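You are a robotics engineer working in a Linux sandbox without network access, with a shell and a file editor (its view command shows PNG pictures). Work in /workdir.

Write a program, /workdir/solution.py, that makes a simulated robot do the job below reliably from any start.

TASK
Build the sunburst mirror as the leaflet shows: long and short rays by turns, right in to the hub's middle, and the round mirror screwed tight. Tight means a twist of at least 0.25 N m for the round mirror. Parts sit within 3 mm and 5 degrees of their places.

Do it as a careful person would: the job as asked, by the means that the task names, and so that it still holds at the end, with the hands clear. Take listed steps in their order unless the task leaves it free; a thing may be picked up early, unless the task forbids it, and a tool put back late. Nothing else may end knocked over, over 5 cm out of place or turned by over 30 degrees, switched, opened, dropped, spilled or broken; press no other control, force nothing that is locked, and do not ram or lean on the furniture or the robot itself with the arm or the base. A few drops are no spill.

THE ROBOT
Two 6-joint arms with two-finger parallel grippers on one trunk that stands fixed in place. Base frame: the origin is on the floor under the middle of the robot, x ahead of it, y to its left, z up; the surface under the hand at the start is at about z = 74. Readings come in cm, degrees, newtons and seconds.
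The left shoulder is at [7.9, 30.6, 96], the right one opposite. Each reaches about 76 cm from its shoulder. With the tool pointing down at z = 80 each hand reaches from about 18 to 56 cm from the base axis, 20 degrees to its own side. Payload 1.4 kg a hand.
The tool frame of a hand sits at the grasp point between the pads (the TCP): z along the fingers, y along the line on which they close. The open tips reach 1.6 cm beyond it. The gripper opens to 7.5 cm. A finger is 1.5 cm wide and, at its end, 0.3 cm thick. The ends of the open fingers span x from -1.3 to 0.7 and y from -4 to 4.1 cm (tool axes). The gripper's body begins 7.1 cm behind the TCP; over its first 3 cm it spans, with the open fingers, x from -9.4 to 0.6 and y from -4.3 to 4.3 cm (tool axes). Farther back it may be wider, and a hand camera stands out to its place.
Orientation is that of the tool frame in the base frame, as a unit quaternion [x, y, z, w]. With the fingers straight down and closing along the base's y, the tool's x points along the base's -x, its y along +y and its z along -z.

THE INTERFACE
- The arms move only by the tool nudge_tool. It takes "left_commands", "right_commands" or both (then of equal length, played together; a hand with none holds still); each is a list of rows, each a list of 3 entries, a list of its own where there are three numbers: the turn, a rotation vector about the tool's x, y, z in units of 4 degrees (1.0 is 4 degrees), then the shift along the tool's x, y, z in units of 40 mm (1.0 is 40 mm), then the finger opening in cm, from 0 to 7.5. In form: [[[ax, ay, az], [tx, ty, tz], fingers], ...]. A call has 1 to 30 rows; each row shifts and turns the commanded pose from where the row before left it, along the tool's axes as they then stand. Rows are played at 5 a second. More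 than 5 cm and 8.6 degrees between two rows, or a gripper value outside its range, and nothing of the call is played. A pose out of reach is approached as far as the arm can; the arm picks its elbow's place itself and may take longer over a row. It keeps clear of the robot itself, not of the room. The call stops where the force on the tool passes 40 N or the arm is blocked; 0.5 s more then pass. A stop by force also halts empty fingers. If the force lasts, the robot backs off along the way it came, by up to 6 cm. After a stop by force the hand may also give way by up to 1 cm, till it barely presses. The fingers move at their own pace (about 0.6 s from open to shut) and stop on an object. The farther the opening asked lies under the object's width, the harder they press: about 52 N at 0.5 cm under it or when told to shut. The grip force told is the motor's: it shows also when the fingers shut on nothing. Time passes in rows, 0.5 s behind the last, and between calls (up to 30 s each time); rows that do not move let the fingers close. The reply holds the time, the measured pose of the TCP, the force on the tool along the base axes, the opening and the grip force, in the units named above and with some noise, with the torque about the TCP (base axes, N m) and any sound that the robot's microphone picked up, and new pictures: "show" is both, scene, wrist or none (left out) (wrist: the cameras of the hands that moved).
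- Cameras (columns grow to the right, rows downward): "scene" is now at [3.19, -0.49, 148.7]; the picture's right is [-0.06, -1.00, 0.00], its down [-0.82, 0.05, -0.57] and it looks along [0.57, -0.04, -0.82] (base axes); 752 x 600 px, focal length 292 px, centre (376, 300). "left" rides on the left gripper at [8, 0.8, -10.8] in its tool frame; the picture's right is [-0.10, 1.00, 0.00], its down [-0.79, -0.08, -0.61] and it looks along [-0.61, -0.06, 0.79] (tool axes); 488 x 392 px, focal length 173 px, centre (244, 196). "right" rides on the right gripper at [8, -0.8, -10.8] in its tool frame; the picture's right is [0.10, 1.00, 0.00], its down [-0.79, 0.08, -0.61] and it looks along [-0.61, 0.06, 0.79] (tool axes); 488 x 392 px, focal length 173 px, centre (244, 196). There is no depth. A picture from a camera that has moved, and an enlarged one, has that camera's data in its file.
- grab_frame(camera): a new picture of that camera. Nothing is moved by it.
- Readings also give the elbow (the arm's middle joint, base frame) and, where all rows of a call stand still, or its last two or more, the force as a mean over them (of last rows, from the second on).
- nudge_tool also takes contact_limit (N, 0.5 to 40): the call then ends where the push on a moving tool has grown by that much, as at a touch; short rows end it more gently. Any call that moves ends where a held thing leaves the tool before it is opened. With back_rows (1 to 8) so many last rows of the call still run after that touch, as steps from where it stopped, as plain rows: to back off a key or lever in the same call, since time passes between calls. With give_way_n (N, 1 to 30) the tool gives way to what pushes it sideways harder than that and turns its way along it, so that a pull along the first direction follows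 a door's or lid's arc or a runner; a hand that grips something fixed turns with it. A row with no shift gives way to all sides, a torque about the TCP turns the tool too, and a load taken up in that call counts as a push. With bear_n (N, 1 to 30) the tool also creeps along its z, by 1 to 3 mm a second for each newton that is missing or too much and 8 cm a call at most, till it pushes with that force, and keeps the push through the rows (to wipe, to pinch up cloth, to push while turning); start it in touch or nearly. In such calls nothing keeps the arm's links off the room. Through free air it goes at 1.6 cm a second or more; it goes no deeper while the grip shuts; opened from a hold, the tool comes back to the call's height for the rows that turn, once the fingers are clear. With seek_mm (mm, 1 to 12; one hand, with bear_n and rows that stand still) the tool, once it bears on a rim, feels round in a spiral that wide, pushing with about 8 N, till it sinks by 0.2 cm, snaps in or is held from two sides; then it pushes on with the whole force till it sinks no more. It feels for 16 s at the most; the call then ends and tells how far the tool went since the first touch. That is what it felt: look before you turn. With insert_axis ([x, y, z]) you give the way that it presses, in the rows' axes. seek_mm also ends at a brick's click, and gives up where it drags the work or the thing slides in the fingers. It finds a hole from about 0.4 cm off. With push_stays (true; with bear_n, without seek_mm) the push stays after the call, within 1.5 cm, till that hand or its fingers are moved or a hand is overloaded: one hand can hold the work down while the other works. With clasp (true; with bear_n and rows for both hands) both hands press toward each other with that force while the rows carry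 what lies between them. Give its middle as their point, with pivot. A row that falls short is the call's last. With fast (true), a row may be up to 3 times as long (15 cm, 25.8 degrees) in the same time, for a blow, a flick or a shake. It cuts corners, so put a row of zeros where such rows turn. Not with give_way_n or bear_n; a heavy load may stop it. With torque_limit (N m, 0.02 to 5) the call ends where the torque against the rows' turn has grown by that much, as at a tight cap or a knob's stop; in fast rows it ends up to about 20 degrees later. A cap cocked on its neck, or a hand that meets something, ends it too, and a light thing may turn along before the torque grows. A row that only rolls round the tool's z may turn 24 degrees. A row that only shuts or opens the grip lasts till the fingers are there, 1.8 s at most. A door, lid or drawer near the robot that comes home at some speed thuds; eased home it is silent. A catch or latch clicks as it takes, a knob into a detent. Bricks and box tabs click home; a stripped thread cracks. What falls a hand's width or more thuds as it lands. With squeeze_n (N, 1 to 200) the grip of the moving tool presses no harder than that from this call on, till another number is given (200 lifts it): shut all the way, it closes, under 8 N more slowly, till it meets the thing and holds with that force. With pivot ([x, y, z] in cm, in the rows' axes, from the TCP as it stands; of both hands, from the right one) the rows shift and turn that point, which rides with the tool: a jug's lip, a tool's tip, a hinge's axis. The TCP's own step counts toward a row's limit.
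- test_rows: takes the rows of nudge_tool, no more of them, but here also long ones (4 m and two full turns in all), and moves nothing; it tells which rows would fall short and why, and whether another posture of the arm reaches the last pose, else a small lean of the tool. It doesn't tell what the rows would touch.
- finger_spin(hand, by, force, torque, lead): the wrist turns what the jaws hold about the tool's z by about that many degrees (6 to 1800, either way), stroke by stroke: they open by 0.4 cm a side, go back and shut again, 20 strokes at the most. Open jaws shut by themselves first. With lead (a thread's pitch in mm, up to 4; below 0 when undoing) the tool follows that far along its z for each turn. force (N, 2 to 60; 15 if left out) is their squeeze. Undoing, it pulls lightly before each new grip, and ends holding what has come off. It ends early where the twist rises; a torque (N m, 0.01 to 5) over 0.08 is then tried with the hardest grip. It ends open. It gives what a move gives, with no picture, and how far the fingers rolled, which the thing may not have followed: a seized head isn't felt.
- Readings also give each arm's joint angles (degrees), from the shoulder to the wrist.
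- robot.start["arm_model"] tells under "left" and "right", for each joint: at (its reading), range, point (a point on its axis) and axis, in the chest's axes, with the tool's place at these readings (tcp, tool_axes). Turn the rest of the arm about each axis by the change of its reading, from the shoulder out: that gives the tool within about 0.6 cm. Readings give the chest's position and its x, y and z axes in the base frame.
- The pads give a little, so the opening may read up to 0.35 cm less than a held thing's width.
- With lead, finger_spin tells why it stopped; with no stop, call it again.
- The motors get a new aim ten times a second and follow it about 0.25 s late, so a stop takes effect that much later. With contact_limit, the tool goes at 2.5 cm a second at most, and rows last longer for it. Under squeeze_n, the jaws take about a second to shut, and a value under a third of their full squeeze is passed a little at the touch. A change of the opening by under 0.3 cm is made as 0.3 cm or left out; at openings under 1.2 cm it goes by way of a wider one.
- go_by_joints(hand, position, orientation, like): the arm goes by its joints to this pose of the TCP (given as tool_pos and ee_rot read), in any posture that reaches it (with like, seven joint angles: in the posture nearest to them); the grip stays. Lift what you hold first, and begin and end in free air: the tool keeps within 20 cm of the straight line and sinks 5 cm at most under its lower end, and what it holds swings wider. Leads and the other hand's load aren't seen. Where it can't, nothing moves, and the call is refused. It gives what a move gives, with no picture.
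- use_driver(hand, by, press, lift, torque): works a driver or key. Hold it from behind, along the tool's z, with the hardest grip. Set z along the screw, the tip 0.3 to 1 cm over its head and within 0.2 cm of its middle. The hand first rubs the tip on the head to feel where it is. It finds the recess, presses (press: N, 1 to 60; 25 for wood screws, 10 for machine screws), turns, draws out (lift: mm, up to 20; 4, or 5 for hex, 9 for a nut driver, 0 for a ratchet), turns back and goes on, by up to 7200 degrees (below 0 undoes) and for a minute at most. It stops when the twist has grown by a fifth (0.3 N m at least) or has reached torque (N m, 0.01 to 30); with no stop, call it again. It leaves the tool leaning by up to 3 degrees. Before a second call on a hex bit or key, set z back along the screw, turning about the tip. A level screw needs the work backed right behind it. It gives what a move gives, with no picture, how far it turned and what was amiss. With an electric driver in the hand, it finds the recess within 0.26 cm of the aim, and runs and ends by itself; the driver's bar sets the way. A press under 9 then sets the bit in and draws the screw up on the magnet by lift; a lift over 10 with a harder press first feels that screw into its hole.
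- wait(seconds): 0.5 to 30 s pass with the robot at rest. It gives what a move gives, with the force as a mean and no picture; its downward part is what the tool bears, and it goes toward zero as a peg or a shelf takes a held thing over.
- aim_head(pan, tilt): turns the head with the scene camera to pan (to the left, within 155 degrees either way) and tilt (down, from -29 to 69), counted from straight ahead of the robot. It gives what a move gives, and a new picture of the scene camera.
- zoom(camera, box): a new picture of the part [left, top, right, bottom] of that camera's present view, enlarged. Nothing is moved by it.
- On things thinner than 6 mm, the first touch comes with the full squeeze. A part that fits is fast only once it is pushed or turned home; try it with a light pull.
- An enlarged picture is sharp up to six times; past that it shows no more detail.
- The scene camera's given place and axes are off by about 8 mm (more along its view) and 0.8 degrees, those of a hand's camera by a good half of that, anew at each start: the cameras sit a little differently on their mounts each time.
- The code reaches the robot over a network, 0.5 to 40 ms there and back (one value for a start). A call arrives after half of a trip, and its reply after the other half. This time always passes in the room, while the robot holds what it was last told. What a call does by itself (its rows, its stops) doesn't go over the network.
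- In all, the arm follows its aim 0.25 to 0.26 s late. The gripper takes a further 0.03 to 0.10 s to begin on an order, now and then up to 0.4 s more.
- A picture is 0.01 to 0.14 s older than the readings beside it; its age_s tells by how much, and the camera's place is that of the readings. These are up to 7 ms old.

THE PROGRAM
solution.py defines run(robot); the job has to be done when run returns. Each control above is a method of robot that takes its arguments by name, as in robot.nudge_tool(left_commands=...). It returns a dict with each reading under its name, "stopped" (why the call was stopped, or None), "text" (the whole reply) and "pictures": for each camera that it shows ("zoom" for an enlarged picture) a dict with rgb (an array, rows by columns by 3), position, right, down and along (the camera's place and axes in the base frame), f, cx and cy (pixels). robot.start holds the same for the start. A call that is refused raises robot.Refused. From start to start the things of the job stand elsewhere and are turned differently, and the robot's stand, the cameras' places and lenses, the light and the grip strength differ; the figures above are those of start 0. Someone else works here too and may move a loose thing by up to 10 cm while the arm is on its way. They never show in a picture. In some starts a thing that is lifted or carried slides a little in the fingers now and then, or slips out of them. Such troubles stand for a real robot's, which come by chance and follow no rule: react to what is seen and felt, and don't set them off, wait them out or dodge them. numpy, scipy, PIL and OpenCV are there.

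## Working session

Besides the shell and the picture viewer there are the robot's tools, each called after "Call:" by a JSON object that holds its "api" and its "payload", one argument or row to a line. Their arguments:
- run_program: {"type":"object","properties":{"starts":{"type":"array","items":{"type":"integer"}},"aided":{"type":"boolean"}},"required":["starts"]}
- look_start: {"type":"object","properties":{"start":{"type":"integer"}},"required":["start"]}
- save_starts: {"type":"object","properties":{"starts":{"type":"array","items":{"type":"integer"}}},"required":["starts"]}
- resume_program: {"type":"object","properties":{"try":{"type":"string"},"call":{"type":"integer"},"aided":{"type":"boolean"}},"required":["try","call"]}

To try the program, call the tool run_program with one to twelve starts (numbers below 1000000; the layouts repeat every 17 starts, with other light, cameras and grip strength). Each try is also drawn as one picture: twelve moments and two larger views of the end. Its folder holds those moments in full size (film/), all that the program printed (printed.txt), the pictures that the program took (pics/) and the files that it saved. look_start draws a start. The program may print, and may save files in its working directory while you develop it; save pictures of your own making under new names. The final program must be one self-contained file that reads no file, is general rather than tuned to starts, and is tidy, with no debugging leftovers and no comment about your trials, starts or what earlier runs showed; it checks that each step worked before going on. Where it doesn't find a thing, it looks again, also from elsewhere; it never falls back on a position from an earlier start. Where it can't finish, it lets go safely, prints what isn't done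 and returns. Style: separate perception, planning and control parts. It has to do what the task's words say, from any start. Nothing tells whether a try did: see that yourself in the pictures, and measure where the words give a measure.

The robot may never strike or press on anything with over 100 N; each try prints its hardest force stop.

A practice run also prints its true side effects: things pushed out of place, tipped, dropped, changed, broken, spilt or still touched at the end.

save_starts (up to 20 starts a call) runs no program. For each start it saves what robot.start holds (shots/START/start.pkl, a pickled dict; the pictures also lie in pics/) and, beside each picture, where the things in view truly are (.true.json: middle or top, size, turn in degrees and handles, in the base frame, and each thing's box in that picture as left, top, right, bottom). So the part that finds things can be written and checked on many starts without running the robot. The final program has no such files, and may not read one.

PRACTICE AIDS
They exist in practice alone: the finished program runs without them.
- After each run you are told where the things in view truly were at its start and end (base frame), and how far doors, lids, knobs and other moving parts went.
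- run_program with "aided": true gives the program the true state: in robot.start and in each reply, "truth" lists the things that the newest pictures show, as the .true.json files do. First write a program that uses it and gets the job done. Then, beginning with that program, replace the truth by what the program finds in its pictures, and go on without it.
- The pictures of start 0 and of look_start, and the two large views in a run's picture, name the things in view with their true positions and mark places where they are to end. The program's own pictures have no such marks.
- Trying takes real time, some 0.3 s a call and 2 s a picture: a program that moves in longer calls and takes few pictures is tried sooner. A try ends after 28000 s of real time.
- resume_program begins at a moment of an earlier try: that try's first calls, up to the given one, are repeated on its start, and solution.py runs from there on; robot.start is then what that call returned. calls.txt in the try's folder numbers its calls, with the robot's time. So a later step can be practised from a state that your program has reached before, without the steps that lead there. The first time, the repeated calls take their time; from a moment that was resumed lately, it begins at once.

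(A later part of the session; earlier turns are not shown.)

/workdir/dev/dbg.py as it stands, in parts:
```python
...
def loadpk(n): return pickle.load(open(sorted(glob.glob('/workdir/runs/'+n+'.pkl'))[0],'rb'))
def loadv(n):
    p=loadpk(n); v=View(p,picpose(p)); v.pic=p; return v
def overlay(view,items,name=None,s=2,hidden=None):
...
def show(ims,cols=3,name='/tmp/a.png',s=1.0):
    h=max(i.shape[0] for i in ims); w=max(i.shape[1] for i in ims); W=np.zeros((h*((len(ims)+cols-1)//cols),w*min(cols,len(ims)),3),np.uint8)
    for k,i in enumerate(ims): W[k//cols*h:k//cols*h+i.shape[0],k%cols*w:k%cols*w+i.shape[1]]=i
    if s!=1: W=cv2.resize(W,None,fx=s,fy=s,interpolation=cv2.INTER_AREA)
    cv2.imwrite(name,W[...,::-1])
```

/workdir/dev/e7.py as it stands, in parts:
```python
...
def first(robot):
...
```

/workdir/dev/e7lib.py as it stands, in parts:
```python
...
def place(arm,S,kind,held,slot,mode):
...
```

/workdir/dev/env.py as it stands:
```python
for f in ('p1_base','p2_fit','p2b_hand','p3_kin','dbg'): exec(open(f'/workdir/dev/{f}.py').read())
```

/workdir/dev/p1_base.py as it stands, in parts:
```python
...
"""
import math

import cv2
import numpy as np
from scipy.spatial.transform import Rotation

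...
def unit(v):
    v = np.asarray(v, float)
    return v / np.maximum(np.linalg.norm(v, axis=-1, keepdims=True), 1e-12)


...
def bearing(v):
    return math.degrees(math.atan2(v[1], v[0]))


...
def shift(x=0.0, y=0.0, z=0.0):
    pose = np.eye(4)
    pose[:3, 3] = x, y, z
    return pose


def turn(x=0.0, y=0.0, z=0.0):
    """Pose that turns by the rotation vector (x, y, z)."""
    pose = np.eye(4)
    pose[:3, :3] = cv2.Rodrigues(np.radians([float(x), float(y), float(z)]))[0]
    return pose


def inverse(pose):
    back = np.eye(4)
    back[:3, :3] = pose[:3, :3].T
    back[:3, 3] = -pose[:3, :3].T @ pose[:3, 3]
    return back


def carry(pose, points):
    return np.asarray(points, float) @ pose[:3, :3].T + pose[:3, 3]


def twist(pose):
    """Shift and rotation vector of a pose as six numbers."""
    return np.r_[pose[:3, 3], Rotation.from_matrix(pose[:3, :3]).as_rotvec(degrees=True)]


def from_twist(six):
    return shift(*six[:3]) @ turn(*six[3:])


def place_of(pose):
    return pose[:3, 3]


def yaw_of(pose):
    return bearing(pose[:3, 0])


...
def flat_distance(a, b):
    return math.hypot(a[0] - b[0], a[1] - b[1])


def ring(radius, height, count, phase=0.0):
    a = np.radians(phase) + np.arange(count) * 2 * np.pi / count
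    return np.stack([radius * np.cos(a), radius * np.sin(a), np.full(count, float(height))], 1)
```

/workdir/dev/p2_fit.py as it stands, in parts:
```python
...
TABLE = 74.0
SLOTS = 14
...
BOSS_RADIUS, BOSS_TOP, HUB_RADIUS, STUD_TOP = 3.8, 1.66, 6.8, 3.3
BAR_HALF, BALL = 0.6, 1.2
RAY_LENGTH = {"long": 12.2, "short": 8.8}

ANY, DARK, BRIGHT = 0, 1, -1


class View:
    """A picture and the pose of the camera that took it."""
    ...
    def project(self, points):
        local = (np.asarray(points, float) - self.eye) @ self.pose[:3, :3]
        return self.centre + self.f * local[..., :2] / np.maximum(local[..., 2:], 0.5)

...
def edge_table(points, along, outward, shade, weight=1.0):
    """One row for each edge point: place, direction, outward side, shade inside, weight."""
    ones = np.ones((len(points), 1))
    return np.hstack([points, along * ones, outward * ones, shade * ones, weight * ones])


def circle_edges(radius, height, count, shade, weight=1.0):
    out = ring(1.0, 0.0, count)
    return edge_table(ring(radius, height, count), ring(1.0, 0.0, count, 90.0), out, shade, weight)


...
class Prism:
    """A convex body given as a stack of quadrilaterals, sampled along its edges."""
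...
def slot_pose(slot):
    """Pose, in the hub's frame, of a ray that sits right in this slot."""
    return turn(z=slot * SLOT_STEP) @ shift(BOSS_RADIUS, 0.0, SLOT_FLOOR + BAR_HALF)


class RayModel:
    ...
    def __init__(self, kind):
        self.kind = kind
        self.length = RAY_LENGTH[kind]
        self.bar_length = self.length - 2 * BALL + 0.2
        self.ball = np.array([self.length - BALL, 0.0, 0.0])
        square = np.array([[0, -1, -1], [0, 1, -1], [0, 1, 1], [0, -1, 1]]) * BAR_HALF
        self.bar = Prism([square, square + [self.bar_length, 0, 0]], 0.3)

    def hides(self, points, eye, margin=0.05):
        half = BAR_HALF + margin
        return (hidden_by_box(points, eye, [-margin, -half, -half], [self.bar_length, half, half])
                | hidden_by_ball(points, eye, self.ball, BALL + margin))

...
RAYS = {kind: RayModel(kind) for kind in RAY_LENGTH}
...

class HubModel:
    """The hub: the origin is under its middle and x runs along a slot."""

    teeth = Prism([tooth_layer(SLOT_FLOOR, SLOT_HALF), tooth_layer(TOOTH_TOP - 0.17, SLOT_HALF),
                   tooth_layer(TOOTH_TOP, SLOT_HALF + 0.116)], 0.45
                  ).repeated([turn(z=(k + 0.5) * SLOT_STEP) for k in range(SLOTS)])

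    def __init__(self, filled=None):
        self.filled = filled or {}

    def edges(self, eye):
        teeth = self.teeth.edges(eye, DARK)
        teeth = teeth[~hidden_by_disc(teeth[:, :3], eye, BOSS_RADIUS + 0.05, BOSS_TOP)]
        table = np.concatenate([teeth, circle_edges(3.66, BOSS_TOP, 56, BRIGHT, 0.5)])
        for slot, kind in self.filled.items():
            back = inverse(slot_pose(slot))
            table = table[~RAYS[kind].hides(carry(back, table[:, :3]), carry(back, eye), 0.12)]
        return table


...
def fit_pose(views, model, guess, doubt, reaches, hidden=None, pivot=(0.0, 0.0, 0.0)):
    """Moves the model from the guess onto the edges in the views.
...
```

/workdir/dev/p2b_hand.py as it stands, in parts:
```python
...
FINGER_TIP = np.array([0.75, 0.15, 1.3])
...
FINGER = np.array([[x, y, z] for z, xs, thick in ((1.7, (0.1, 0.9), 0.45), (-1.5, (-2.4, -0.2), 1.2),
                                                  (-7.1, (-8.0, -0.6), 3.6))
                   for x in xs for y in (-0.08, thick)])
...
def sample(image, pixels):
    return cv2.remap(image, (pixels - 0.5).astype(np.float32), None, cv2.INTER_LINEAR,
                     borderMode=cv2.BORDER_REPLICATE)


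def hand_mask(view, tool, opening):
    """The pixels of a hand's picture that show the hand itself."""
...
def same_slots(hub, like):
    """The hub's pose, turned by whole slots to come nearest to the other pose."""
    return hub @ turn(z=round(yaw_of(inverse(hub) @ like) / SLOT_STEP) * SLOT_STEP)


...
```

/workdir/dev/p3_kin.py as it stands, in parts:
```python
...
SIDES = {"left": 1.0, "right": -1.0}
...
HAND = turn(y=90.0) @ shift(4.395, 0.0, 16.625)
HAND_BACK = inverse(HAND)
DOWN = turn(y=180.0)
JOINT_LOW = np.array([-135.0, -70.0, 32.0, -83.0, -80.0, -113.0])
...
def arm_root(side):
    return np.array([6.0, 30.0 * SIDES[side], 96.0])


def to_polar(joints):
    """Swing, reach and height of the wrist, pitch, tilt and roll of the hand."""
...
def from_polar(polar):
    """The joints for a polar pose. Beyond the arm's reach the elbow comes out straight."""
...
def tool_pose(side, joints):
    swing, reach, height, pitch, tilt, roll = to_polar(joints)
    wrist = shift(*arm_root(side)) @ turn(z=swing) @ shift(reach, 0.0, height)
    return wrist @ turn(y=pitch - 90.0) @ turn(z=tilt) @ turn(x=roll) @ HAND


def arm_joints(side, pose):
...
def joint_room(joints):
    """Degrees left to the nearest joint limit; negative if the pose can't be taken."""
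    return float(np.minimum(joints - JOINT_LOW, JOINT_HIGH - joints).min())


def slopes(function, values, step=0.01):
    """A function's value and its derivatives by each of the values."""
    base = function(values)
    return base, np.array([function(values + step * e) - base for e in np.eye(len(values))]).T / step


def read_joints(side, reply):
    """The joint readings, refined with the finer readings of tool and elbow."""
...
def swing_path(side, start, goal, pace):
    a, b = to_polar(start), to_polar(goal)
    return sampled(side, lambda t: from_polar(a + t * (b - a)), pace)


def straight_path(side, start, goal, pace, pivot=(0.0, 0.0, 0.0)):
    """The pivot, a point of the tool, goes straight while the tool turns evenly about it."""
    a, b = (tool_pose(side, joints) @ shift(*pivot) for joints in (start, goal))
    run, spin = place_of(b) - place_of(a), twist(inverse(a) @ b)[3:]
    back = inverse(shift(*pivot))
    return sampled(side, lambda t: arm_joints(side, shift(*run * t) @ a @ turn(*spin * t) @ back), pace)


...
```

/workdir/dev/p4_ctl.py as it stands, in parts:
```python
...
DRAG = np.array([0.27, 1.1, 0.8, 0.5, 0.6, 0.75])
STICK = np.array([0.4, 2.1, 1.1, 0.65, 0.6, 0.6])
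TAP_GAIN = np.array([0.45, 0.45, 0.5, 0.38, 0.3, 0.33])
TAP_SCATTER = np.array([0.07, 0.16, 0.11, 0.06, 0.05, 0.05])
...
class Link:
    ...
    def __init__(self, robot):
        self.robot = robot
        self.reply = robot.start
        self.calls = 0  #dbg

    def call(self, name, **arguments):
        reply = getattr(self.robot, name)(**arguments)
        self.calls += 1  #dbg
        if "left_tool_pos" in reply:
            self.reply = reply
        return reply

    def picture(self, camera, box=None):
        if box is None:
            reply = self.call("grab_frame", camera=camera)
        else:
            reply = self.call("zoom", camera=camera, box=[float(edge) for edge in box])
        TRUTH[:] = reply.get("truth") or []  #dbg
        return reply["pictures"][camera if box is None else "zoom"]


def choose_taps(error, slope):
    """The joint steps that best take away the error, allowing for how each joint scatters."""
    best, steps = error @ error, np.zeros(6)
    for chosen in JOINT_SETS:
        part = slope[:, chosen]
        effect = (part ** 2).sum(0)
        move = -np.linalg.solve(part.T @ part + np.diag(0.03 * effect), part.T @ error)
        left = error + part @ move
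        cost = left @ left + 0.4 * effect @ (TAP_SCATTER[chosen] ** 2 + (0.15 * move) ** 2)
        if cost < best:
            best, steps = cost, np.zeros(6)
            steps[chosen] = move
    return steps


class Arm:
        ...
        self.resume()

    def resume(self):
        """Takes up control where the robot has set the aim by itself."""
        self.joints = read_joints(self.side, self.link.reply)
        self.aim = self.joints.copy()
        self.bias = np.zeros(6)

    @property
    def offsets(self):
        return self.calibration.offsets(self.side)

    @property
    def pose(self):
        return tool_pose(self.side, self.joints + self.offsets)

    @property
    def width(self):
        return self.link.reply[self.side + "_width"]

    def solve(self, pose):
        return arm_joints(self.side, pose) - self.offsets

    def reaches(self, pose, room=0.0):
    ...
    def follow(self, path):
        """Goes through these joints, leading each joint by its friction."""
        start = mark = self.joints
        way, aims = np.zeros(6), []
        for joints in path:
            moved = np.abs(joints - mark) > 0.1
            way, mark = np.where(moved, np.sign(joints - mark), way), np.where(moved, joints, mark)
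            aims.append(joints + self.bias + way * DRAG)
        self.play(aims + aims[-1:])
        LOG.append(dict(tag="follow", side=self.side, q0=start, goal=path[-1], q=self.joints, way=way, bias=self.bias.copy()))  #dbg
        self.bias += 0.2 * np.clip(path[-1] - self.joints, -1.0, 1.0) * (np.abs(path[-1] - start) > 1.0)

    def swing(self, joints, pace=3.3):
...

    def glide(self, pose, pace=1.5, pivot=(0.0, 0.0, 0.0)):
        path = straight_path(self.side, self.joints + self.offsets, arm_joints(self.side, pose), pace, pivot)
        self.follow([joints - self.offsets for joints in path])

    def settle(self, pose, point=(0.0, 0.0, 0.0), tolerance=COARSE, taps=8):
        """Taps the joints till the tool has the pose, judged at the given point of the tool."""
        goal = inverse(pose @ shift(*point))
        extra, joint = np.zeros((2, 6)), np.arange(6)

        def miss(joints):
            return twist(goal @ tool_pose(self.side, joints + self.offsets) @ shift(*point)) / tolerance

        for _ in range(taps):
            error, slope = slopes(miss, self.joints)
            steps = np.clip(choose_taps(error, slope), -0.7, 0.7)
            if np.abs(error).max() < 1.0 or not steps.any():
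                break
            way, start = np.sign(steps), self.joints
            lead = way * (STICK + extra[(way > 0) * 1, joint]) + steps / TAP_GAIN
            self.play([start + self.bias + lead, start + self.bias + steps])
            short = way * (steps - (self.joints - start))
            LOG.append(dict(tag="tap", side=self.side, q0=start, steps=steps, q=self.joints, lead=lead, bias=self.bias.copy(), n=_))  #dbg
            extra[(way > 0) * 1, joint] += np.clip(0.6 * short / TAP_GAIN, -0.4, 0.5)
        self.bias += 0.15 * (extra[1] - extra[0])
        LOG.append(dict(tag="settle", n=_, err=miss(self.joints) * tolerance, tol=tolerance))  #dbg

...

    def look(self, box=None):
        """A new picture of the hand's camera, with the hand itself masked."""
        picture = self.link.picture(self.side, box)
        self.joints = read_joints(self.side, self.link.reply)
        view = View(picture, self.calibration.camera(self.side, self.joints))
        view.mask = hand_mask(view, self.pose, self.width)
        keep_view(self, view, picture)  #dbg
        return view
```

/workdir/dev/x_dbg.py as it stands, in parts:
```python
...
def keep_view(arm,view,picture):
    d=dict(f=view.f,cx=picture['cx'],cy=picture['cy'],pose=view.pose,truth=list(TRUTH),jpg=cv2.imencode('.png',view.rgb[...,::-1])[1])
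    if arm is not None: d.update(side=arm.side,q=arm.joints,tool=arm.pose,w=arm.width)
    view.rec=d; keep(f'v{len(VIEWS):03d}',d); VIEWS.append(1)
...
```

View /tmp/a.png

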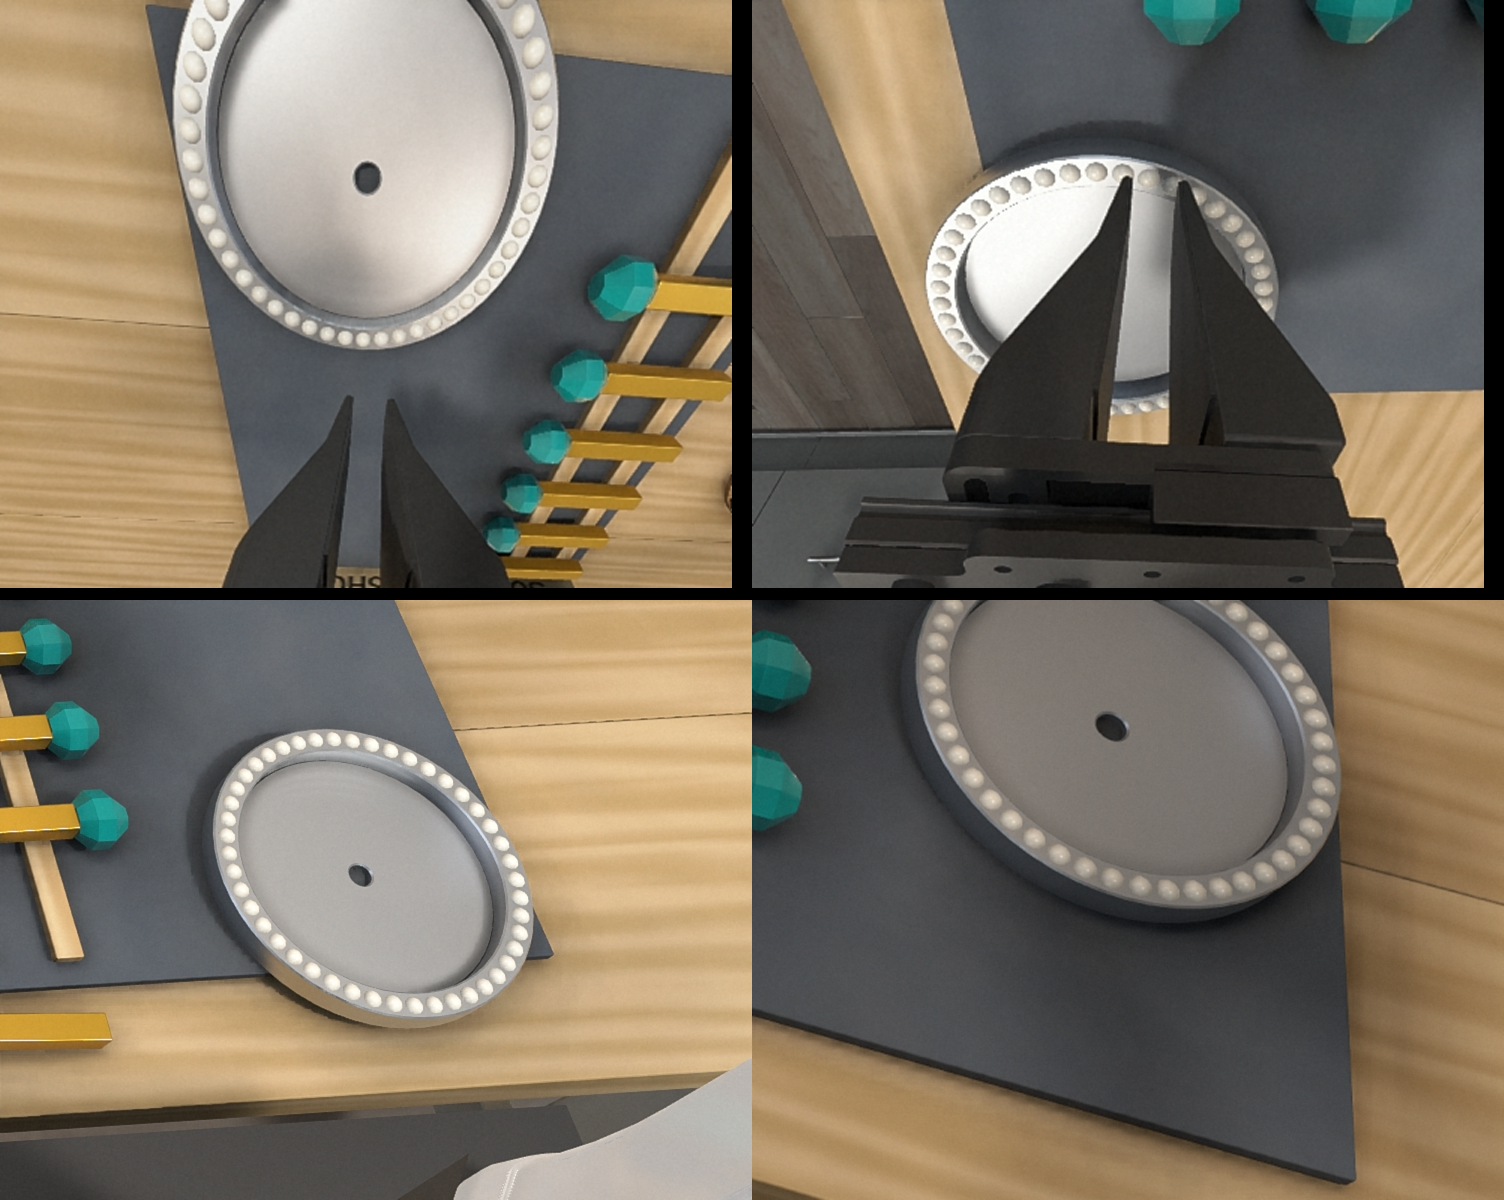

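```bash
cd /workdir/dev; cat > t18.py <<'E'
exec(open('env.py').read())
from scipy.optimize import least_squares
class M:
    def __init__(s,c): s.c=c
    def edges(s,eye): return np.concatenate([circle_edges(r,z,90,ANY) for r,z in s.c])
ims=[]
v=loadv('005_start0/ez0')
best=max((fit_pose([v],M([(6.6,1.4),(5.6,1.4),(5.6,.3),(.5,.3)]),shift(28.7+dx,-45.8+dy,74.8+dz),[1,1,1,3,3,.01],[.5,.4,.3,.2,.1,.06,.06]) for dx in(-1,0,1) for dy in(-1,0,1) for dz in(-1,0,1)),key=lambda f:f.support)
print(twist(best.pose),best.support); T=best.pose
# radial unwrap at heights
out=[]
for z in (1.4,.3):
    rr=np.arange(5.0,7.0,.01); aa=np.radians(np.arange(0,360,.5))
    P=np.stack([rr[:,None]*np.cos(aa),rr[:,None]*np.sin(aa),np.full((len(rr),len(aa)),z)],-1)
    im=sample(v.rgb,v.project(carry(T,P))).copy()
    for r in np.arange(5.2,7,.2): im[int(round((r-5)/.01)),::6]=(255,0,0)
    out.append(im)
rr=np.arange(0,1.0,.005); P=np.stack([rr[:,None]*np.cos(aa),rr[:,None]*np.sin(aa),np.full((len(rr),len(aa)),.3)],-1)
v2=loadv('005_start0/ez1'); im=sample(v2.rgb,v2.project(carry(T,P))).copy(); im[::20,::6]=(255,0,0); out.append(im)
show([np.vstack(out),overlay(v,[(M([(6.6,1.4),(5.6,1.4),(5.6,.3),(.5,.3)]),T)],s=1.5)],2)
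E
python t18.py
```

```text
[ 28.42 -45.79  75.04  -1.34   1.92   0.  ] 0.8378378378378378
```

View /tmp/a.png

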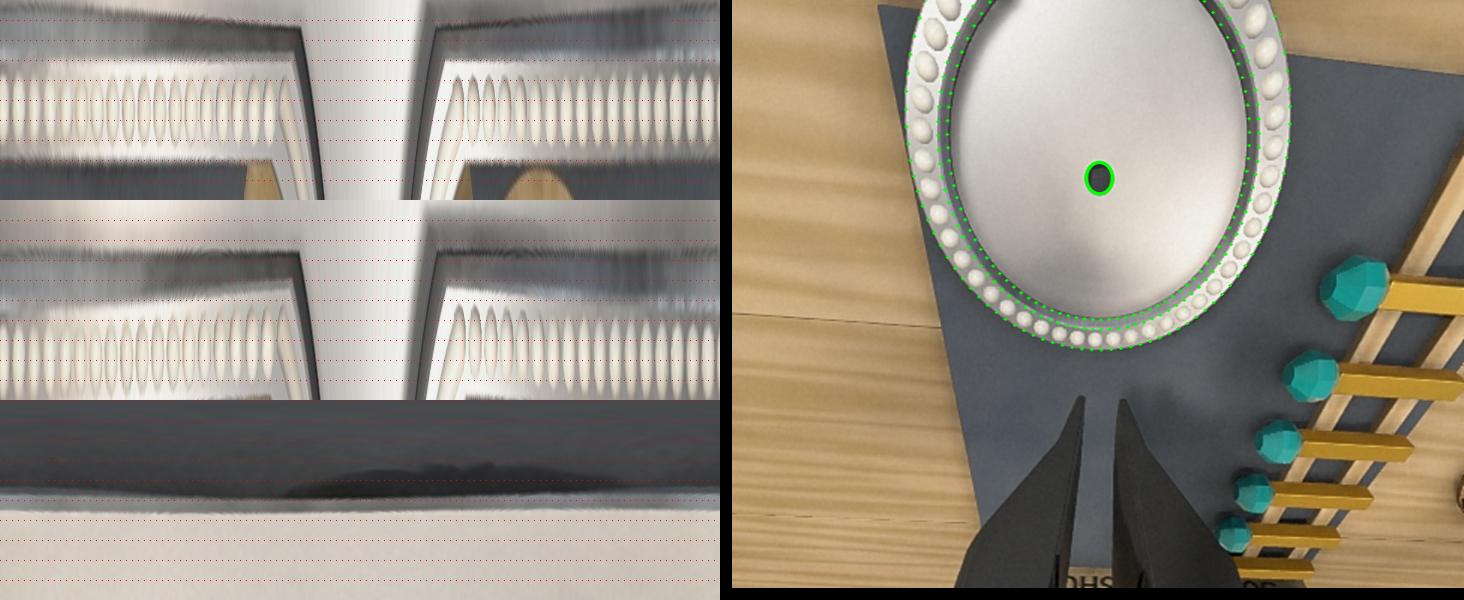

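```bash
cd /workdir/dev; python - <<'E'
import re
s=open('p2_fit.py').read()
s=s.replace('''class HubModel:
    """The hub: the origin is under its middle and x runs along a slot."""
''','''class DiscModel:
    """A round part: the origin is under its middle, the outline gives its height over the radius."""

    def __init__(self, outline, circles):
        self.radii, self.heights = np.transpose(outline)
        self.radius, self.height = self.radii.max(), self.heights.max()
        self.table = np.concatenate([circle_edges(r, z, max(20, round(14 * r)), ANY, w) for r, z, w in circles])

    def hides(self, points, eye, margin=0.05):
        hidden, run = np.zeros(len(points), bool), eye - points
        for level in np.linspace(0.0, self.height, 8):
            cross = points + run * ((level - points[:, 2]) / run[:, 2])[:, None]
            radius = np.hypot(cross[:, 0], cross[:, 1])
            solid = (radius < self.radius + margin) & (level < np.interp(radius, self.radii, self.heights) + 0.01)
            hidden |= solid & (level > points[:, 2] + 0.05)
        return hidden

    def edges(self, eye):
        return self.table[~self.hides(self.table[:, :3], eye, 0.0)]


PLATE = DiscModel([(0.0, PLATE_FLOOR), (5.59, PLATE_FLOOR), (5.6, 1.4), (6.6, 1.4)],
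                  [(6.6, 1.4, 1.0), (5.6, 1.4, 1.0), (5.58, PLATE_FLOOR, 0.5), (6.6, 0.0, 0.5), (0.55, PLATE_FLOOR, 2.0)])
MIRROR = DiscModel([(0.0, 1.6), (2.6, 1.6)], [(2.6, 1.5, 1.0), (2.3, 1.6, 1.0), (2.6, 0.0, 1.0)])


class HubModel:
    """The hub with the rays in its slots: the origin is under its middle and x runs along a slot."""
''')
s=s.replace('''    def __init__(self, filled=None):
        self.filled = filled or {}
''','''    def __init__(self, filled=None, ray_weight=0.15):
        self.filled, self.ray_weight = filled or {}, ray_weight
''')
s=s.replace('''        for slot, kind in self.filled.items():
            back = inverse(slot_pose(slot))
            table = table[~RAYS[kind].hides(carry(back, table[:, :3]), carry(back, eye), 0.12)]
        return table
''','''        owner = np.full(len(table), -1)
        for slot, kind in self.filled.items():
            pose = slot_pose(slot)
            ray = RAYS[kind].edges(carry(inverse(pose), eye))
            ray = ray[ray[:, 0] > HUB_RADIUS - BOSS_RADIUS + 0.5]
            ray = edge_table(carry(pose, ray[:, :3]), ray[:, 3:6] @ pose[:3, :3].T, ray[:, 6:9] @ pose[:3, :3].T,
                             ANY, ray[:, 10:] * self.ray_weight)
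            table, owner = np.concatenate([table, ray]), np.r_[owner, np.full(len(ray), slot)]
        for slot, kind in self.filled.items():
            keep = (owner == slot) | ~shadow_of(RAYS[kind], slot_pose(slot))(table[:, :3], eye)
            table, owner = table[keep], owner[keep]
        return table


def shadow_of(model, pose):
    """A test for the points that the part at this pose hides from an eye."""
    back = inverse(pose)
    return lambda points, eye: model.hides(carry(back, points), carry(back, eye), 0.12)
''')
s=s.replace('BAR_HALF, BALL = 0.6, 1.2\n','BAR_HALF, BALL = 0.6, 1.2\nPLATE_SEAT, PLATE_FLOOR = 1.8, 0.2\n')
s=s.rstrip('\n')+'''


def best_fit(view, model, guesses, doubt, reaches, hidden=None, pivot=(0.0, 0.0, 0.0)):
    fits = [fit_pose([view], model, guess, doubt, reaches, hidden, pivot) for guess in guesses]
    return max(fits, key=lambda fit: fit.support * min(fit.count, 25))


'''
open('p2_fit.py','w').write(s)
E
cat > p3b_calib.py <<'E'
# ---------------------------------------------------------------------------
# Perception: where the arms and cameras truly are
# ---------------------------------------------------------------------------


class Calibration:
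    """The errors of arms and cameras, found from pictures of the hub and the fingertips.

    The unknowns are joint offsets and base pose of each arm, the mount of each
    camera, and place and turn of the hub for each spell in which it lay still.
    """

    OFFSETS = {"left": slice(0, 6), "right": slice(6, 12)}
    BASES = {"left": slice(12, 18), "right": slice(18, 24)}
    MOUNTS = {"left": slice(24, 30), "right": slice(30, 36), "scene": slice(36, 42)}
    DOUBT = np.r_[[2.0] * 12, ([0.4] * 3 + [0.7] * 3) * 2, [0.35] * 12, 0.5, 0.5, 0.8, [0.5] * 3]

    def __init__(self, told):
        self.told = told
        self.values = np.zeros(len(self.DOUBT))
        self.spells = 0
        self.sightings = []
        self.tips = {}

    def offsets(self, side):
        return self.values[self.OFFSETS[side]]

    def base(self, side):
        root = shift(*arm_root(side))
        return root @ from_twist(self.values[self.BASES[side]]) @ inverse(root)

    def tool(self, side, joints):
        """The true pose of the tool at these joint readings."""
        return self.base(side) @ tool_pose(side, joints + self.offsets(side))

    def joints(self, side, pose):
        """The joint readings at which the tool truly has this pose."""
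        return arm_joints(side, inverse(self.base(side)) @ pose) - self.offsets(side)

    def mount(self, camera):
        return self.told[camera] @ from_twist(self.values[self.MOUNTS[camera]])

    def camera(self, camera, joints=None):
        return self.mount(camera) if camera == "scene" else self.tool(camera, joints) @ self.mount(camera)

    def hub(self, spell=-1):
        x, y, yaw = self.values[len(self.DOUBT):].reshape(-1, 3)[spell]
        return shift(x, y, TABLE) @ turn(z=yaw)

    def begin_spell(self, hub):
        self.values = np.r_[self.values, hub[:2, 3], yaw_of(hub)]
        self.spells += 1

    def add(self, camera, joints, view, fit):
        noise = np.hypot(fit.spread, [0.06, 0.06, 0.06, 0.2, 0.2, 0.2])
        self.sightings.append((camera, joints, inverse(view.pose) @ fit.pose, noise, self.spells - 1))

    def misfits(self, values):
        trial = copy.copy(self)
        trial.values = values
        rows = [values[:len(self.DOUBT)] / self.DOUBT]
        for camera, joints, seen, noise, spell in self.sightings:
            hub = trial.hub(spell)
            rows.append(twist(inverse(same_slots(trial.camera(camera, joints) @ seen, hub)) @ hub) / noise)
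        for side, (sights, opening) in self.tips.items():
            tips = (FINGER_TIP + [0, opening / 2, 0]) * [[1, -1, 1], [1, 1, 1]]
            rows.append(np.ravel(unit(carry(inverse(trial.mount(side)), tips)) - sights) / 0.002)
        return np.concatenate(rows)

    def solve(self):
        for _ in range(2):
            error, slope = slopes(self.misfits, self.values)
            step = np.zeros(len(self.values))
            trust = np.ones(len(error))
            for _ in range(6):
                step = np.linalg.lstsq(slope * trust[:, None], -error * trust, rcond=None)[0]
                trust = 1.0 / np.sqrt(1.0 + ((error + slope @ step) / 3.0) ** 2)
                trust[:len(self.DOUBT)] = 1.0
            self.values = self.values + step


E
python - <<'E'
s=open('/workdir/dev/p1_base.py').read()
s=s.replace('import math\n','import copy\nimport itertools\nimport math\n').replace('from scipy.spatial','from scipy.optimize import linear_sum_assignment\nfrom scipy.spatial')
s=s.replace('''    return np.r_[pose[:3, 3], Rotation.from_matrix(pose[:3, :3]).as_rotvec(degrees=True)]''','''    return np.concatenate([pose[:3, 3], Rotation.from_matrix(pose[:3, :3]).as_rotvec(degrees=True)])''')
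open('/workdir/dev/p1_base.py','w').write(s)
E
python - <<'E'
exec(open('/workdir/dev/env.py').read())
# regress tap behaviour by reach from the earlier logs
L=[]
for r in ('013_start0','014_start0','015_start0'):
    try: L+=loadpk(r+'/log')
    except Exception as e: print(r,e)
T=[l for l in L if l['tag']=='tap']; print(len(T))
for j in range(6):
    for lo,hi in((0,32),(32,43),(43,70)):
        D=np.array([(abs(l['lead'][j]),np.sign(l['steps'][j])*(l['q']-l['q0'])[j]) for l in T if l['steps'][j] and lo<=to_polar(l['q0'])[1]<hi])
        if len(D)>4:
            k=np.polyfit(D[:,0],D[:,1],1); print(j+1,lo,len(D),'gain %.2f stick %.2f sd %.2f'%(k[0],-k[1]/k[0],np.std(D[:,1]-np.polyval(k,D[:,0]))))
F=[l for l in L if l['tag']=='follow']
for j in range(6):
    for lo,hi in((0,32),(32,43),(43,70)):
        D=np.array([(l['way'][j],(l['q']-l['goal']-l['bias'])[j]) for l in F if abs(l['goal']-l['q0'])[j]>1 and lo<=to_polar(l['q'])[1]<hi])
        if len(D)>4: print('F',j+1,lo,len(D),'plus %.2f(%.2f) minus %.2f(%.2f)'%(D[D[:,0]>0,1].mean(),D[D[:,0]>0,1].std(),D[D[:,0]<0,1].mean(),D[D[:,0]<0,1].std()))
E
```

```text
015_start0 list index out of range
594
1 0 6 gain 0.07 stick -0.71 sd 0.10
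1 32 24 gain -0.63 stick 0.99 sd 1.11
1 43 140 gain 0.04 stick -3.25 sd 0.50
2 0 24 gain 0.45 stick 0.11 sd 0.23
2 32 42 gain -0.18 stick 6.62 sd 0.35
2 43 310 gain -0.04 stick 8.67 sd 0.69
3 32 8 gain -0.04 stick -44.21 sd 3.44
3 43 167 gain -1.18 stick 2.47 sd 3.23
4 0 16 gain 0.53 stick 0.52 sd 0.13
4 32 42 gain 0.09 stick -2.27 sd 0.93
4 43 391 gain -0.13 stick 4.36 sd 1.34
5 0 16 gain 0.36 stick 0.72 sd 0.07
5 32 63 gain -0.13 stick 3.11 sd 0.44
5 43 403 gain -0.01 stick 11.08 sd 0.35
6 0 17 gain 0.27 stick 0.75 sd 0.09
6 32 61 gain -0.91 stick 1.98 sd 2.03
6 43 286 gain -0.49 stick 1.58 sd 1.19
F 1 0 8 plus 0.01(0.15) minus -0.05(0.00)
F 1 32 24 plus 0.09(0.25) minus 2.63(3.09)
F 1 43 58 plus 0.17(0.24) minus 0.15(0.28)
F 2 0 32 plus 0.47(0.35) minus 0.15(0.30)
F 2 32 53 plus -0.67(2.46) minus 0.43(1.16)
F 2 43 167 plus -0.90(1.55) minus 0.21(1.62)
F 3 0 32 plus -0.05(0.33) minus -0.09(0.34)
F 3 32 53 plus -0.48(1.36) minus 1.62(6.45)
F 3 43 182 plus 0.01(0.79) minus 1.12(3.55)
F 4 0 32 plus -0.00(0.18) minus 0.10(0.24)
F 4 32 58 plus 0.24(0.83) minus 0.32(2.03)
F 4 43 206 plus -0.29(1.72) minus 0.32(0.82)
F 5 32 18 plus -8.26(12.09) minus -0.10(0.74)
F 5 43 45 plus -1.18(2.02) minus -0.03(0.44)
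F 6 0 7 plus 0.15(0.14) minus nan(nan)
F 6 32 25 plus 20.44(64.49) minus 4.15(6.04)
F 6 43 64 plus 0.49(1.95) minus 0.92(2.56)<stdin>:17: RuntimeWarning: Mean of empty slice.
numpy/_core/_methods.py:144: RuntimeWarning: invalid value encountered in scalar divide
  ret = ret.dtype.type(ret / rcount)
numpy/_core/_methods.py:222: RuntimeWarning: Degrees of freedom <= 0 for slice
  ret = _var(a, axis=axis, dtype=dtype, out=out, ddof=ddof,
numpy/_core/_methods.py:180: RuntimeWarning: invalid value encountered in divide
  arrmean = um.true_divide(arrmean, div, out=arrmean,
numpy/_core/_methods.py:214: RuntimeWarning: invalid value encountered in scalar divide
  ret = ret.dtype.type(ret / rcount)
```

```bash
cd /workdir/dev; python - <<'E'
s=open('p2_fit.py').read()
s=s.replace('''        self.bar = Prism([square, square + [self.bar_length, 0, 0]], 0.3)
''','''        self.bar = Prism([square, square + [self.bar_length, 0, 0]], 0.3)
        self.bulk = np.array([[x, 0.0, 0.0, 0.7, BAR_HALF] for x in np.arange(0.5, self.bar_length, 0.6)]
                             + [[*self.ball, BALL, BALL]])
        self.hull = np.concatenate([square + [x, 0, 0] for x in np.arange(0.0, self.bar_length, 1.5)]
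                                   + [self.ball + BALL * np.r_[ring(1.0, 0.0, 6), [[0, 0, -1]]]])
''')
s=s.replace('''        self.table = np.concatenate([circle_edges(r, z, max(20''','''        self.bulk = np.array([[0.0, 0.0, 0.0, self.radius, self.height]])
        self.hull = np.concatenate([ring(self.radius, 0.0, 16), ring(self.radius / 2, 0.0, 8)])
        self.table = np.concatenate([circle_edges(r, z, max(20''')
s=s.replace('''    def __init__(self, filled=None, ray_weight''','''    bulk = np.array([[0.0, 0.0, 0.0, HUB_RADIUS, BOSS_TOP], [0.0, 0.0, 0.0, 0.5, STUD_TOP]])
    hull = ring(HUB_RADIUS, 0.0, 16)

    def __init__(self, filled=None, ray_weight''')
s=s.replace('''def shadow_of(model, pose):''','''MODELS = dict(RAYS, hub=HubModel(), plate=PLATE, mirror=MIRROR)


def shadow_of(model, pose):''')
s=s.replace("ANY, DARK, BRIGHT = 0, 1, -1\n","ANY, DARK, BRIGHT = 0, 1, -1\n")
open('p2_fit.py','w').write(s)
s=open('p4_ctl.py').read()
a=s.index('    @property\n    def offsets'); b=s.index('    @property\n    def width')
s=s[:a]+'''    @property
    def pose(self):
        return self.calibration.tool(self.side, self.joints)

'''+s[b:]
s=s.replace("        return arm_joints(self.side, pose) - self.offsets\n","        return self.calibration.joints(self.side, pose)\n")
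a=s.index('    def glide('); b=s.index('    def settle(')
s=s[:a]+'''    def glide(self, pose, pace=1.5, pivot=(0.0, 0.0, 0.0)):
        offsets = self.calibration.offsets(self.side)
        path = straight_path(self.side, self.joints + offsets, self.solve(pose) + offsets, pace, pivot)
        self.follow([joints - offsets for joints in path])

'''+s[b:]
s=s.replace("goal @ tool_pose(self.side, joints + self.offsets) @ shift(*point)","goal @ self.calibration.tool(self.side, joints) @ shift(*point)")
s=s.replace('''            lead = way * (STICK + extra[(way > 0) * 1, joint]) + steps / TAP_GAIN
''','''            stretch = min(1.0, max(0.0, to_polar(start)[1] / 25.0 - 1.0))
            stick, gain = (near + stretch * (far - near) for near, far in (STICK, TAP_GAIN))
            lead = way * (stick + extra[(way > 0) * 1, joint]) + steps / gain
''').replace("np.clip(0.6 * short / TAP_GAIN, -0.4, 0.5)","np.clip(0.6 * short / gain, -0.4, 0.5)")
s=s.replace("STICK = np.array([0.4, 2.1, 1.1, 0.65, 0.6, 0.6])","STICK = np.array([[0.5, 1.3, 1.1, 0.65, 0.6, 0.6], [0.55, 2.15, 1.1, 0.65, 0.6, 0.6]])")
s=s.replace("TAP_GAIN = np.array([0.45, 0.45, 0.5, 0.38, 0.3, 0.33])","TAP_GAIN = np.array([[0.55, 0.75, 0.5, 0.38, 0.3, 0.33], [0.45, 0.42, 0.5, 0.38, 0.3, 0.33]])")
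s=s.replace('''        self.bias += 0.2 * np.clip(path[-1] - self.joints, -1.0, 1.0) * (np.abs(path[-1] - start) > 1.0)
''','''        if np.abs(path[-1] - self.joints).max() < 1.5:
            self.bias += 0.2 * (path[-1] - self.joints) * (np.abs(path[-1] - start) > 1.0)
''')
s=s.replace("        self.bias += 0.15 * (extra[1] - extra[0])\n","")
a=s.index('    def look(self')
s=s[:a]+'''    def look(self, points=None):
        """A new picture of the hand's camera, enlarged round the points, with the hand masked."""
        picture = self.link.picture(self.side, self.calibration.camera(self.side, self.joints), points)
        self.joints = read_joints(self.side, self.link.reply)
        view = View(picture, self.calibration.camera(self.side, self.joints))
        view.mask = hand_mask(view, self.pose, self.width)
        keep_view(self, view, picture)  #dbg
        return view


'''
a=s.index('    def picture(self'); b=s.index('def choose_taps')
s=s[:a]+'''    def picture(self, camera, pose, points=None):
        """A picture of the camera at this pose: all of its view, or the part that shows the points."""
        if points is None:
            reply = self.call("grab_frame", camera=camera)
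            TRUTH[:] = reply.get("truth") or []  #dbg
            return reply["pictures"][camera]
        whole = View(self.lenses[camera], pose)
        pixels = np.clip(whole.project(points), 0.0, whole.size)
        size = whole.size * np.clip((np.ptp(pixels, axis=0) / whole.size).max(), 1.0 / 6.0, 1.0)
        corner = np.clip((pixels.min(0) + pixels.max(0) - size) / 2, 0.0, whole.size - size)
        reply = self.call("zoom", camera=camera, box=np.r_[corner, corner + size].tolist())
        TRUTH[:] = reply.get("truth") or []  #dbg
        return reply["pictures"]["zoom"]


'''+s[b:]
s=s.replace("        self.reply = robot.start\n","        self.reply = robot.start\n        self.lenses = robot.start[\"pictures\"]\n")
open('p4_ctl.py','w').write(s)
E
cat > p3c_plan.py <<'E'
# ---------------------------------------------------------------------------
# Planning: room on the table, grasps and the order of the work
# ---------------------------------------------------------------------------

PINCH = np.array([0.45, 0.0, 1.55])
LEANS = (0.0, 8.0, 15.0, 21.0, 26.0, 31.0, -10.0, -20.0)
GRIP_ALONG = {"long": (4.8, 5.6), "short": (4.3, 5.0)}
NEVER = 1000.0


def hand_points(opening):
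    """Points on the fingers, the palm and the camera, in the tool's frame."""
    layers = FINGER.reshape(3, 4, 3)
    finger = np.concatenate([layers[k] + share * (layers[k + 1] - layers[k])
                             for k, shares in ((0, (0.03, 0.2, 0.4, 0.7)), (1, (0.0, 0.3, 0.6, 0.9))) for share in shares])
    finger = finger + [0.0, opening / 2 + 0.05, 0.0]
    palm = [[x, y, -7.1] for x in np.linspace(-9.4, 0.6, 6) for y in np.linspace(-4.5, 4.5, 5)]
    rails = [[x, y, z] for x in (-9.0, -4.5, 0.0) for y in (-6.0, 6.0) for z in (-9.5, -16.0)]
    camera = [[x, y, z] for x, z in ((6.4, -9.4), (8.1, -10.7), (9.8, -12.0), (8.0, -15.0)) for y in (-3.0, 0.0, 3.0)]
    return np.concatenate([finger, finger * [1, -1, 1], palm, rails, camera])


class Relief:
    """The heights of the ground and of the parts on it."""

    def __init__(self, ground, parts, margin=0.0):
        discs = [(*place[:2], place[2] + rise, radius) for part in parts for place, (radius, rise)
                 in zip(carry(part.pose, part.model.bulk[:, :3]), part.model.bulk[:, 3:])]
        heights = np.zeros_like(ground)
        for disc in sorted(discs, key=lambda disc: disc[2]):
            paint(heights, disc[:2], disc[3], disc[2])
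        self.heights = grown(np.maximum(heights, ground), margin)

    def clearance(self, points):
        return float((points[:, 2] - lookup(self.heights, points)).min())


def upright(ray):
    """The ray's pose without its roll."""
    return shift(*place_of(ray)) @ turn(z=yaw_of(ray)) @ turn(y=-math.degrees(math.asin(ray[2, 0])))


def ray_hold(kind, reverse, lean, depth=0.5):
    """The tool's pose in the frame of a held ray. Unless reversed, the camera faces the blunt end."""
    return (shift(GRIP_ALONG[kind][reverse], 0.0, -depth) @ turn(z=180.0 * reverse) @ DOWN
            @ turn(y=-lean) @ shift(*-PINCH))


def posture(side, point, local, pitch, tilt, roll):
    """The tool's pose with these wrist angles that brings its local point to the given point."""
    swing = bearing(point - arm_root(side))
    for _ in range(6):
        axes = turn(z=swing) @ turn(y=pitch - 90.0) @ turn(z=tilt) @ turn(x=roll) @ HAND
        axes[:3, 3] = 0.0
        pose = shift(*point) @ axes @ inverse(shift(*local))
        swing = bearing(place_of(pose @ HAND_BACK) - arm_root(side))
    return pose


def raised(joints, rise, farthest=60.0):
    """The joints with the wrist so much higher, and drawn in as far as that takes."""
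    polar = to_polar(joints)
    polar[1:3] = min(polar[1], farthest), polar[2] + rise
    while rise > 0 and polar[1] > 20.0 and from_polar(polar)[2] < JOINT_LOW[2]:
        polar[1] -= 0.25
    return from_polar(polar)


class Grasp:
    """A way to take a part: the arm, its style of hold, the tool's pose in the part's frame."""

    def __init__(self, side, style, hold, cost, opening, sway=0.0):
        self.side, self.style, self.hold, self.cost, self.opening, self.sway = side, style, hold, cost, opening, sway

    def pose(self, part_pose):
        return part_pose @ turn(x=self.sway) @ self.hold


class Planner:
    """Chooses grasps, places and ways that the arms can reach and that leave the hands room."""

    def __init__(self, calibration, bench):
        self.calibration, self.bench = calibration, bench

    def relief(self, without=(), margin=0.0):
        return Relief(self.bench.ground, [p for p in self.bench.parts() if p not in without], margin)

    def strain(self, side, pose):
        room = joint_room(self.calibration.joints(side, pose))
        return NEVER if room < 2.0 else 0.2 * max(0.0, 12.0 - room)

    def route(self, side, start, goal, body, without=()):
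        """The lowest way between two postures on which the body's points stay well clear."""
        relief = self.relief(without, 1.5)
        lowest = [carry(self.calibration.tool(side, joints), body)[:, 2].min() for joints in (start, goal)]
        for farthest in (60.0, 45.0, 35.0):
            for level in np.arange(min(lowest), max(*lowest, TABLE + 12.0) + 1.0):
                ends = [raised(joints, max(0.0, level - low), farthest) for joints, low in zip((start, goal), lowest)]
                middle = swing_path(side, *ends, 3.3)
                if all(relief.clearance(carry(self.calibration.tool(side, j), body)) > 1.5 for j in middle):
                    return swing_path(side, start, ends[0], 2.2) + middle + swing_path(side, ends[1], goal, 2.2)
        return None

    def styles(self, part, sides=SIDES):
        near = [side for side in sides if flat_distance(place_of(part.pose), arm_root(side)) < 80.0]
        return list(itertools.product(near, (False, True), LEANS))

    def ray_grasps(self, ray, styles, most_sway):
        """The best grasp in each style that can take the ray where it lies."""
        relief, pose, grasps = self.relief([ray]), upright(ray.pose), []
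        if relief.clearance(carry(pose, ray.model.bulk[:, :3])) < -1.0:
            return grasps
        hands = {opening: hand_points(opening) for opening in (3.6, 2.6)}
        sways = [0.0] + [s * a for a in np.arange(7.0, most_sway + 0.1, 7.0) for s in (1, -1)]
        for side, reverse, lean in styles:
            best = Grasp(side, None, None, NEVER, None)
            for sway, depth in itertools.product(sways, (0.5, 0.2, -0.1)):
                cost = 1.5 * reverse + (lean / 18.0) ** 2 + (sway / 10.0) ** 2 + 8.0 * (0.5 - depth) ** 2
                if cost < best.cost:
                    hold = ray_hold(ray.kind, reverse, lean, depth)
                    tool = pose @ turn(x=sway) @ hold
                    cost += self.strain(side, tool)
                    for opening, hand in hands.items() if cost < best.cost else ():
                        points = np.concatenate([carry(tool @ shift(z=-back), hand) for back in (0.0, 2.0)])
                        if cost + 3.6 - opening < best.cost and relief.clearance(points) > -0.15:
                            best = Grasp(side, (side, reverse, lean), hold, cost + 3.6 - opening, opening, sway)
            if best.cost < NEVER:
                grasps.append(best)
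        return grasps

    def slot_costs(self, kind, slots, styles):
        """For each style and slot, how hard it is to put a ray in."""
        relief, hand, costs = self.relief(), hand_points(2.4), {}
        around = self.relief([self.bench.hub], 0.5)
        for slot in slots:
            pose = self.bench.hub.pose @ slot_pose(slot)
            free = around.clearance(carry(pose @ shift(0.3, 0.0, 0.3), RAYS[kind].hull[8:])) > 0.0
            for style in styles:
                tool = pose @ shift(0.4, 0.0, 0.2) @ ray_hold(kind, *style[1:])
                cost = self.strain(style[0], shift(z=1.5) @ tool)
                clear = free and cost < NEVER and relief.clearance(carry(tool, hand)) > 0.0
                costs[style, slot] = cost if clear else NEVER
        return costs

    def next_ray(self, kind, most_sway=21.0):
        """The ray to put in next, with its grasp and slot; None if none can go in as it lies."""
        rays = [part for part in self.bench.loose if part.kind == kind]
        grasps = [self.ray_grasps(ray, self.styles(ray), most_sway) for ray in rays]
        styles = {grasp.style for found in grasps for grasp in found}
        best = (math.inf, None)
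        for slots in self.bench.slot_choices(kind) if styles else ():
            costs = self.slot_costs(kind, slots, styles)
            options = [[min(((g.cost + costs[g.style, slot], g) for g in found), key=lambda o: o[0], default=(NEVER, None))
                        for slot in slots] for found in grasps]
            table = np.array([[min(cost, NEVER) for cost, _ in row] for row in options])
            rows, columns = linear_sum_assignment(table)
            pairs = [(r, c) for r, c in zip(rows, columns) if table[r, c] < NEVER]
            if pairs and table[rows, columns].sum() < best[0]:
                r, c = min(pairs, key=lambda pair: self.urgency(rays[pair[0]]) + table[pair])
                best = (table[rows, columns].sum(), (rays[r], options[r][c][1], slots[c]))
        return best[1]

    def urgency(self, ray):
        """Lower for rays that lie near the hub or on top of others, which go first."""
        middle = carry(ray.pose, ray.model.ball / 2)
        return -20.0 * (flat_distance(middle, place_of(self.bench.hub.pose)) < 21.0) - 10.0 * (middle[2] > TABLE + 2.6)


E
cat > p2c_bench.py <<'E'
# ---------------------------------------------------------------------------
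# Perception: what lies where on the table
# ---------------------------------------------------------------------------

CELL = 0.25
GRID_CORNER = np.array([8.0, -70.0])
GRID_SHAPE = (336, 560)


def cell_of(points):
    """Column and row of the table's grid; rows run along x and columns along y."""
    return ((np.asarray(points)[..., :2] - GRID_CORNER) / CELL)[..., ::-1]


def lookup(grid, points):
    cells = np.clip(np.round(cell_of(points)).astype(int), 0, np.array(GRID_SHAPE[::-1]) - 1)
    return grid[cells[..., 1], cells[..., 0]]


def paint(grid, centre, radius, value):
    cv2.circle(grid, np.round(4 * cell_of(centre)).astype(int).tolist(), round(4 * radius / CELL), float(value), -1, shift=2)


def grown(grid, margin):
    """The grid with its high values spread by the margin, or its low ones if that is negative."""
    size = 2 * round(abs(margin) / CELL) + 1
    disc = cv2.getStructuringElement(cv2.MORPH_ELLIPSE, (size, size))
    return cv2.dilate(grid, disc) if margin > 0 else cv2.erode(grid, disc)


class Part:
    def __init__(self, kind, pose):
        self.kind, self.pose = kind, pose

    @property
    def model(self):
        return MODELS[self.kind]


class Bench:
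    """What is known of the table: its ground, the hub with what sits on it, and the loose parts."""

    def __init__(self):
        self.ground = np.full(GRID_SHAPE, TABLE, np.float32)
        self.bare = np.zeros(GRID_SHAPE, np.uint8)
        self.hub = None
        self.filled = {}
        self.stacked = []
        self.loose = []

    def parts(self):
        seated = [Part(kind, self.hub.pose @ slot_pose(slot)) for slot, kind in self.filled.items()]
        return [self.hub] + seated + self.stacked + self.loose

    def slot_choices(self, kind):
        """The sets of free slots that this kind of ray may fill: long and short go by turns."""
        starts = {(slot + (other != kind)) % 2 for slot, other in self.filled.items()} or {0, 1}
        return [[slot for slot in range(start, SLOTS, 2) if slot not in self.filled] for start in sorted(starts)]


E
cat > t19.py <<'E'
import time, json
for f in ('p1_base','p2_fit','p2b_hand','p2c_bench','p3_kin','p3b_calib','p3c_plan','dbg'): exec(open(f'/workdir/dev/{f}.py').read())
def tray(t):
    L=RAY_LENGTH[t['name'].split()[0]]; return shift(*t['centre'])@turn(z=t['yaw'])@shift(-L/2)
import sys
for hx in (38,42,47.5):
  for st in (0,9):
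    T=json.load(open(f'/workdir/shots/{st}/pics/000_scene.true.json'))['things']
    b=Bench(); b.hub=Part('hub',shift(hx,0,74)); b.loose=[Part(t['name'].split()[0],tray(t)) for t in T if 'ray' in t['name'] and t['centre'][2]==76]
    P=Planner(Calibration({}),b); t0=time.time(); out=[]
    for kind in RAYS:
        while (n:=P.next_ray(kind)):
            r,g,s=n; b.loose.remove(r); b.filled[s]=kind; out.append(f"{s}:{g.side[0]}{'R' if g.style[1] else 'F'}{g.style[2]:.0f}/{g.sway:.0f}")
    print(hx,st,' '.join(out),'left',len(b.loose),round(time.time()-t0,1))
E
python t19.py
```

```text
38 0 2:lF0/0 8:lF0/0 10:lF8/0 0:lF15/0 12:lF15/0 4:lR0/0 6:lR0/0 5:rF0/0 13:rF0/0 11:rF-10/0 1:rF15/0 3:rF15/0 7:rR0/0 left 0 1.6
38 9 2:lF0/0 8:lF0/0 10:lF8/-7 0:lF15/0 4:lR0/0 6:lR0/0 5:rF0/0 7:rR0/0 9:rR0/0 11:rF-10/0 13:rF0/7 left 1 1.5
42 0 2:lF0/0 8:lF0/0 10:lF15/0 0:lF21/0 12:lF21/0 4:lR0/0 6:lR0/0 5:rF0/0 11:rF0/0 13:rF8/0 1:rF21/0 3:rF21/0 7:rR0/0 left 0 1.6
42 9 2:lF0/0 8:lF0/-7 10:lF15/0 0:lF21/0 4:lR0/0 6:lR0/0 5:rF0/0 9:rR0/0 11:rF0/0 7:rR0/0 13:rF8/7 left 1 1.5
47.5 0 8:lF-10/0 4:lR0/0 6:lR0/0 2:lF21/0 10:lF26/0 0:lF31/0 12:lF31/0 11:rF0/0 5:rF8/0 7:rR0/0 9:rR0/0 13:rF26/0 1:rF31/0 left 0 1.6
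47.5 9 3:lF0/0 9:lF15/0 5:lR0/0 7:lR0/0 1:lF31/0 13:lF31/-7 6:rF-10/7 8:rR8/0 12:rR0/0 2:lF26/7 0:lF31/7 left 1 1.4
```

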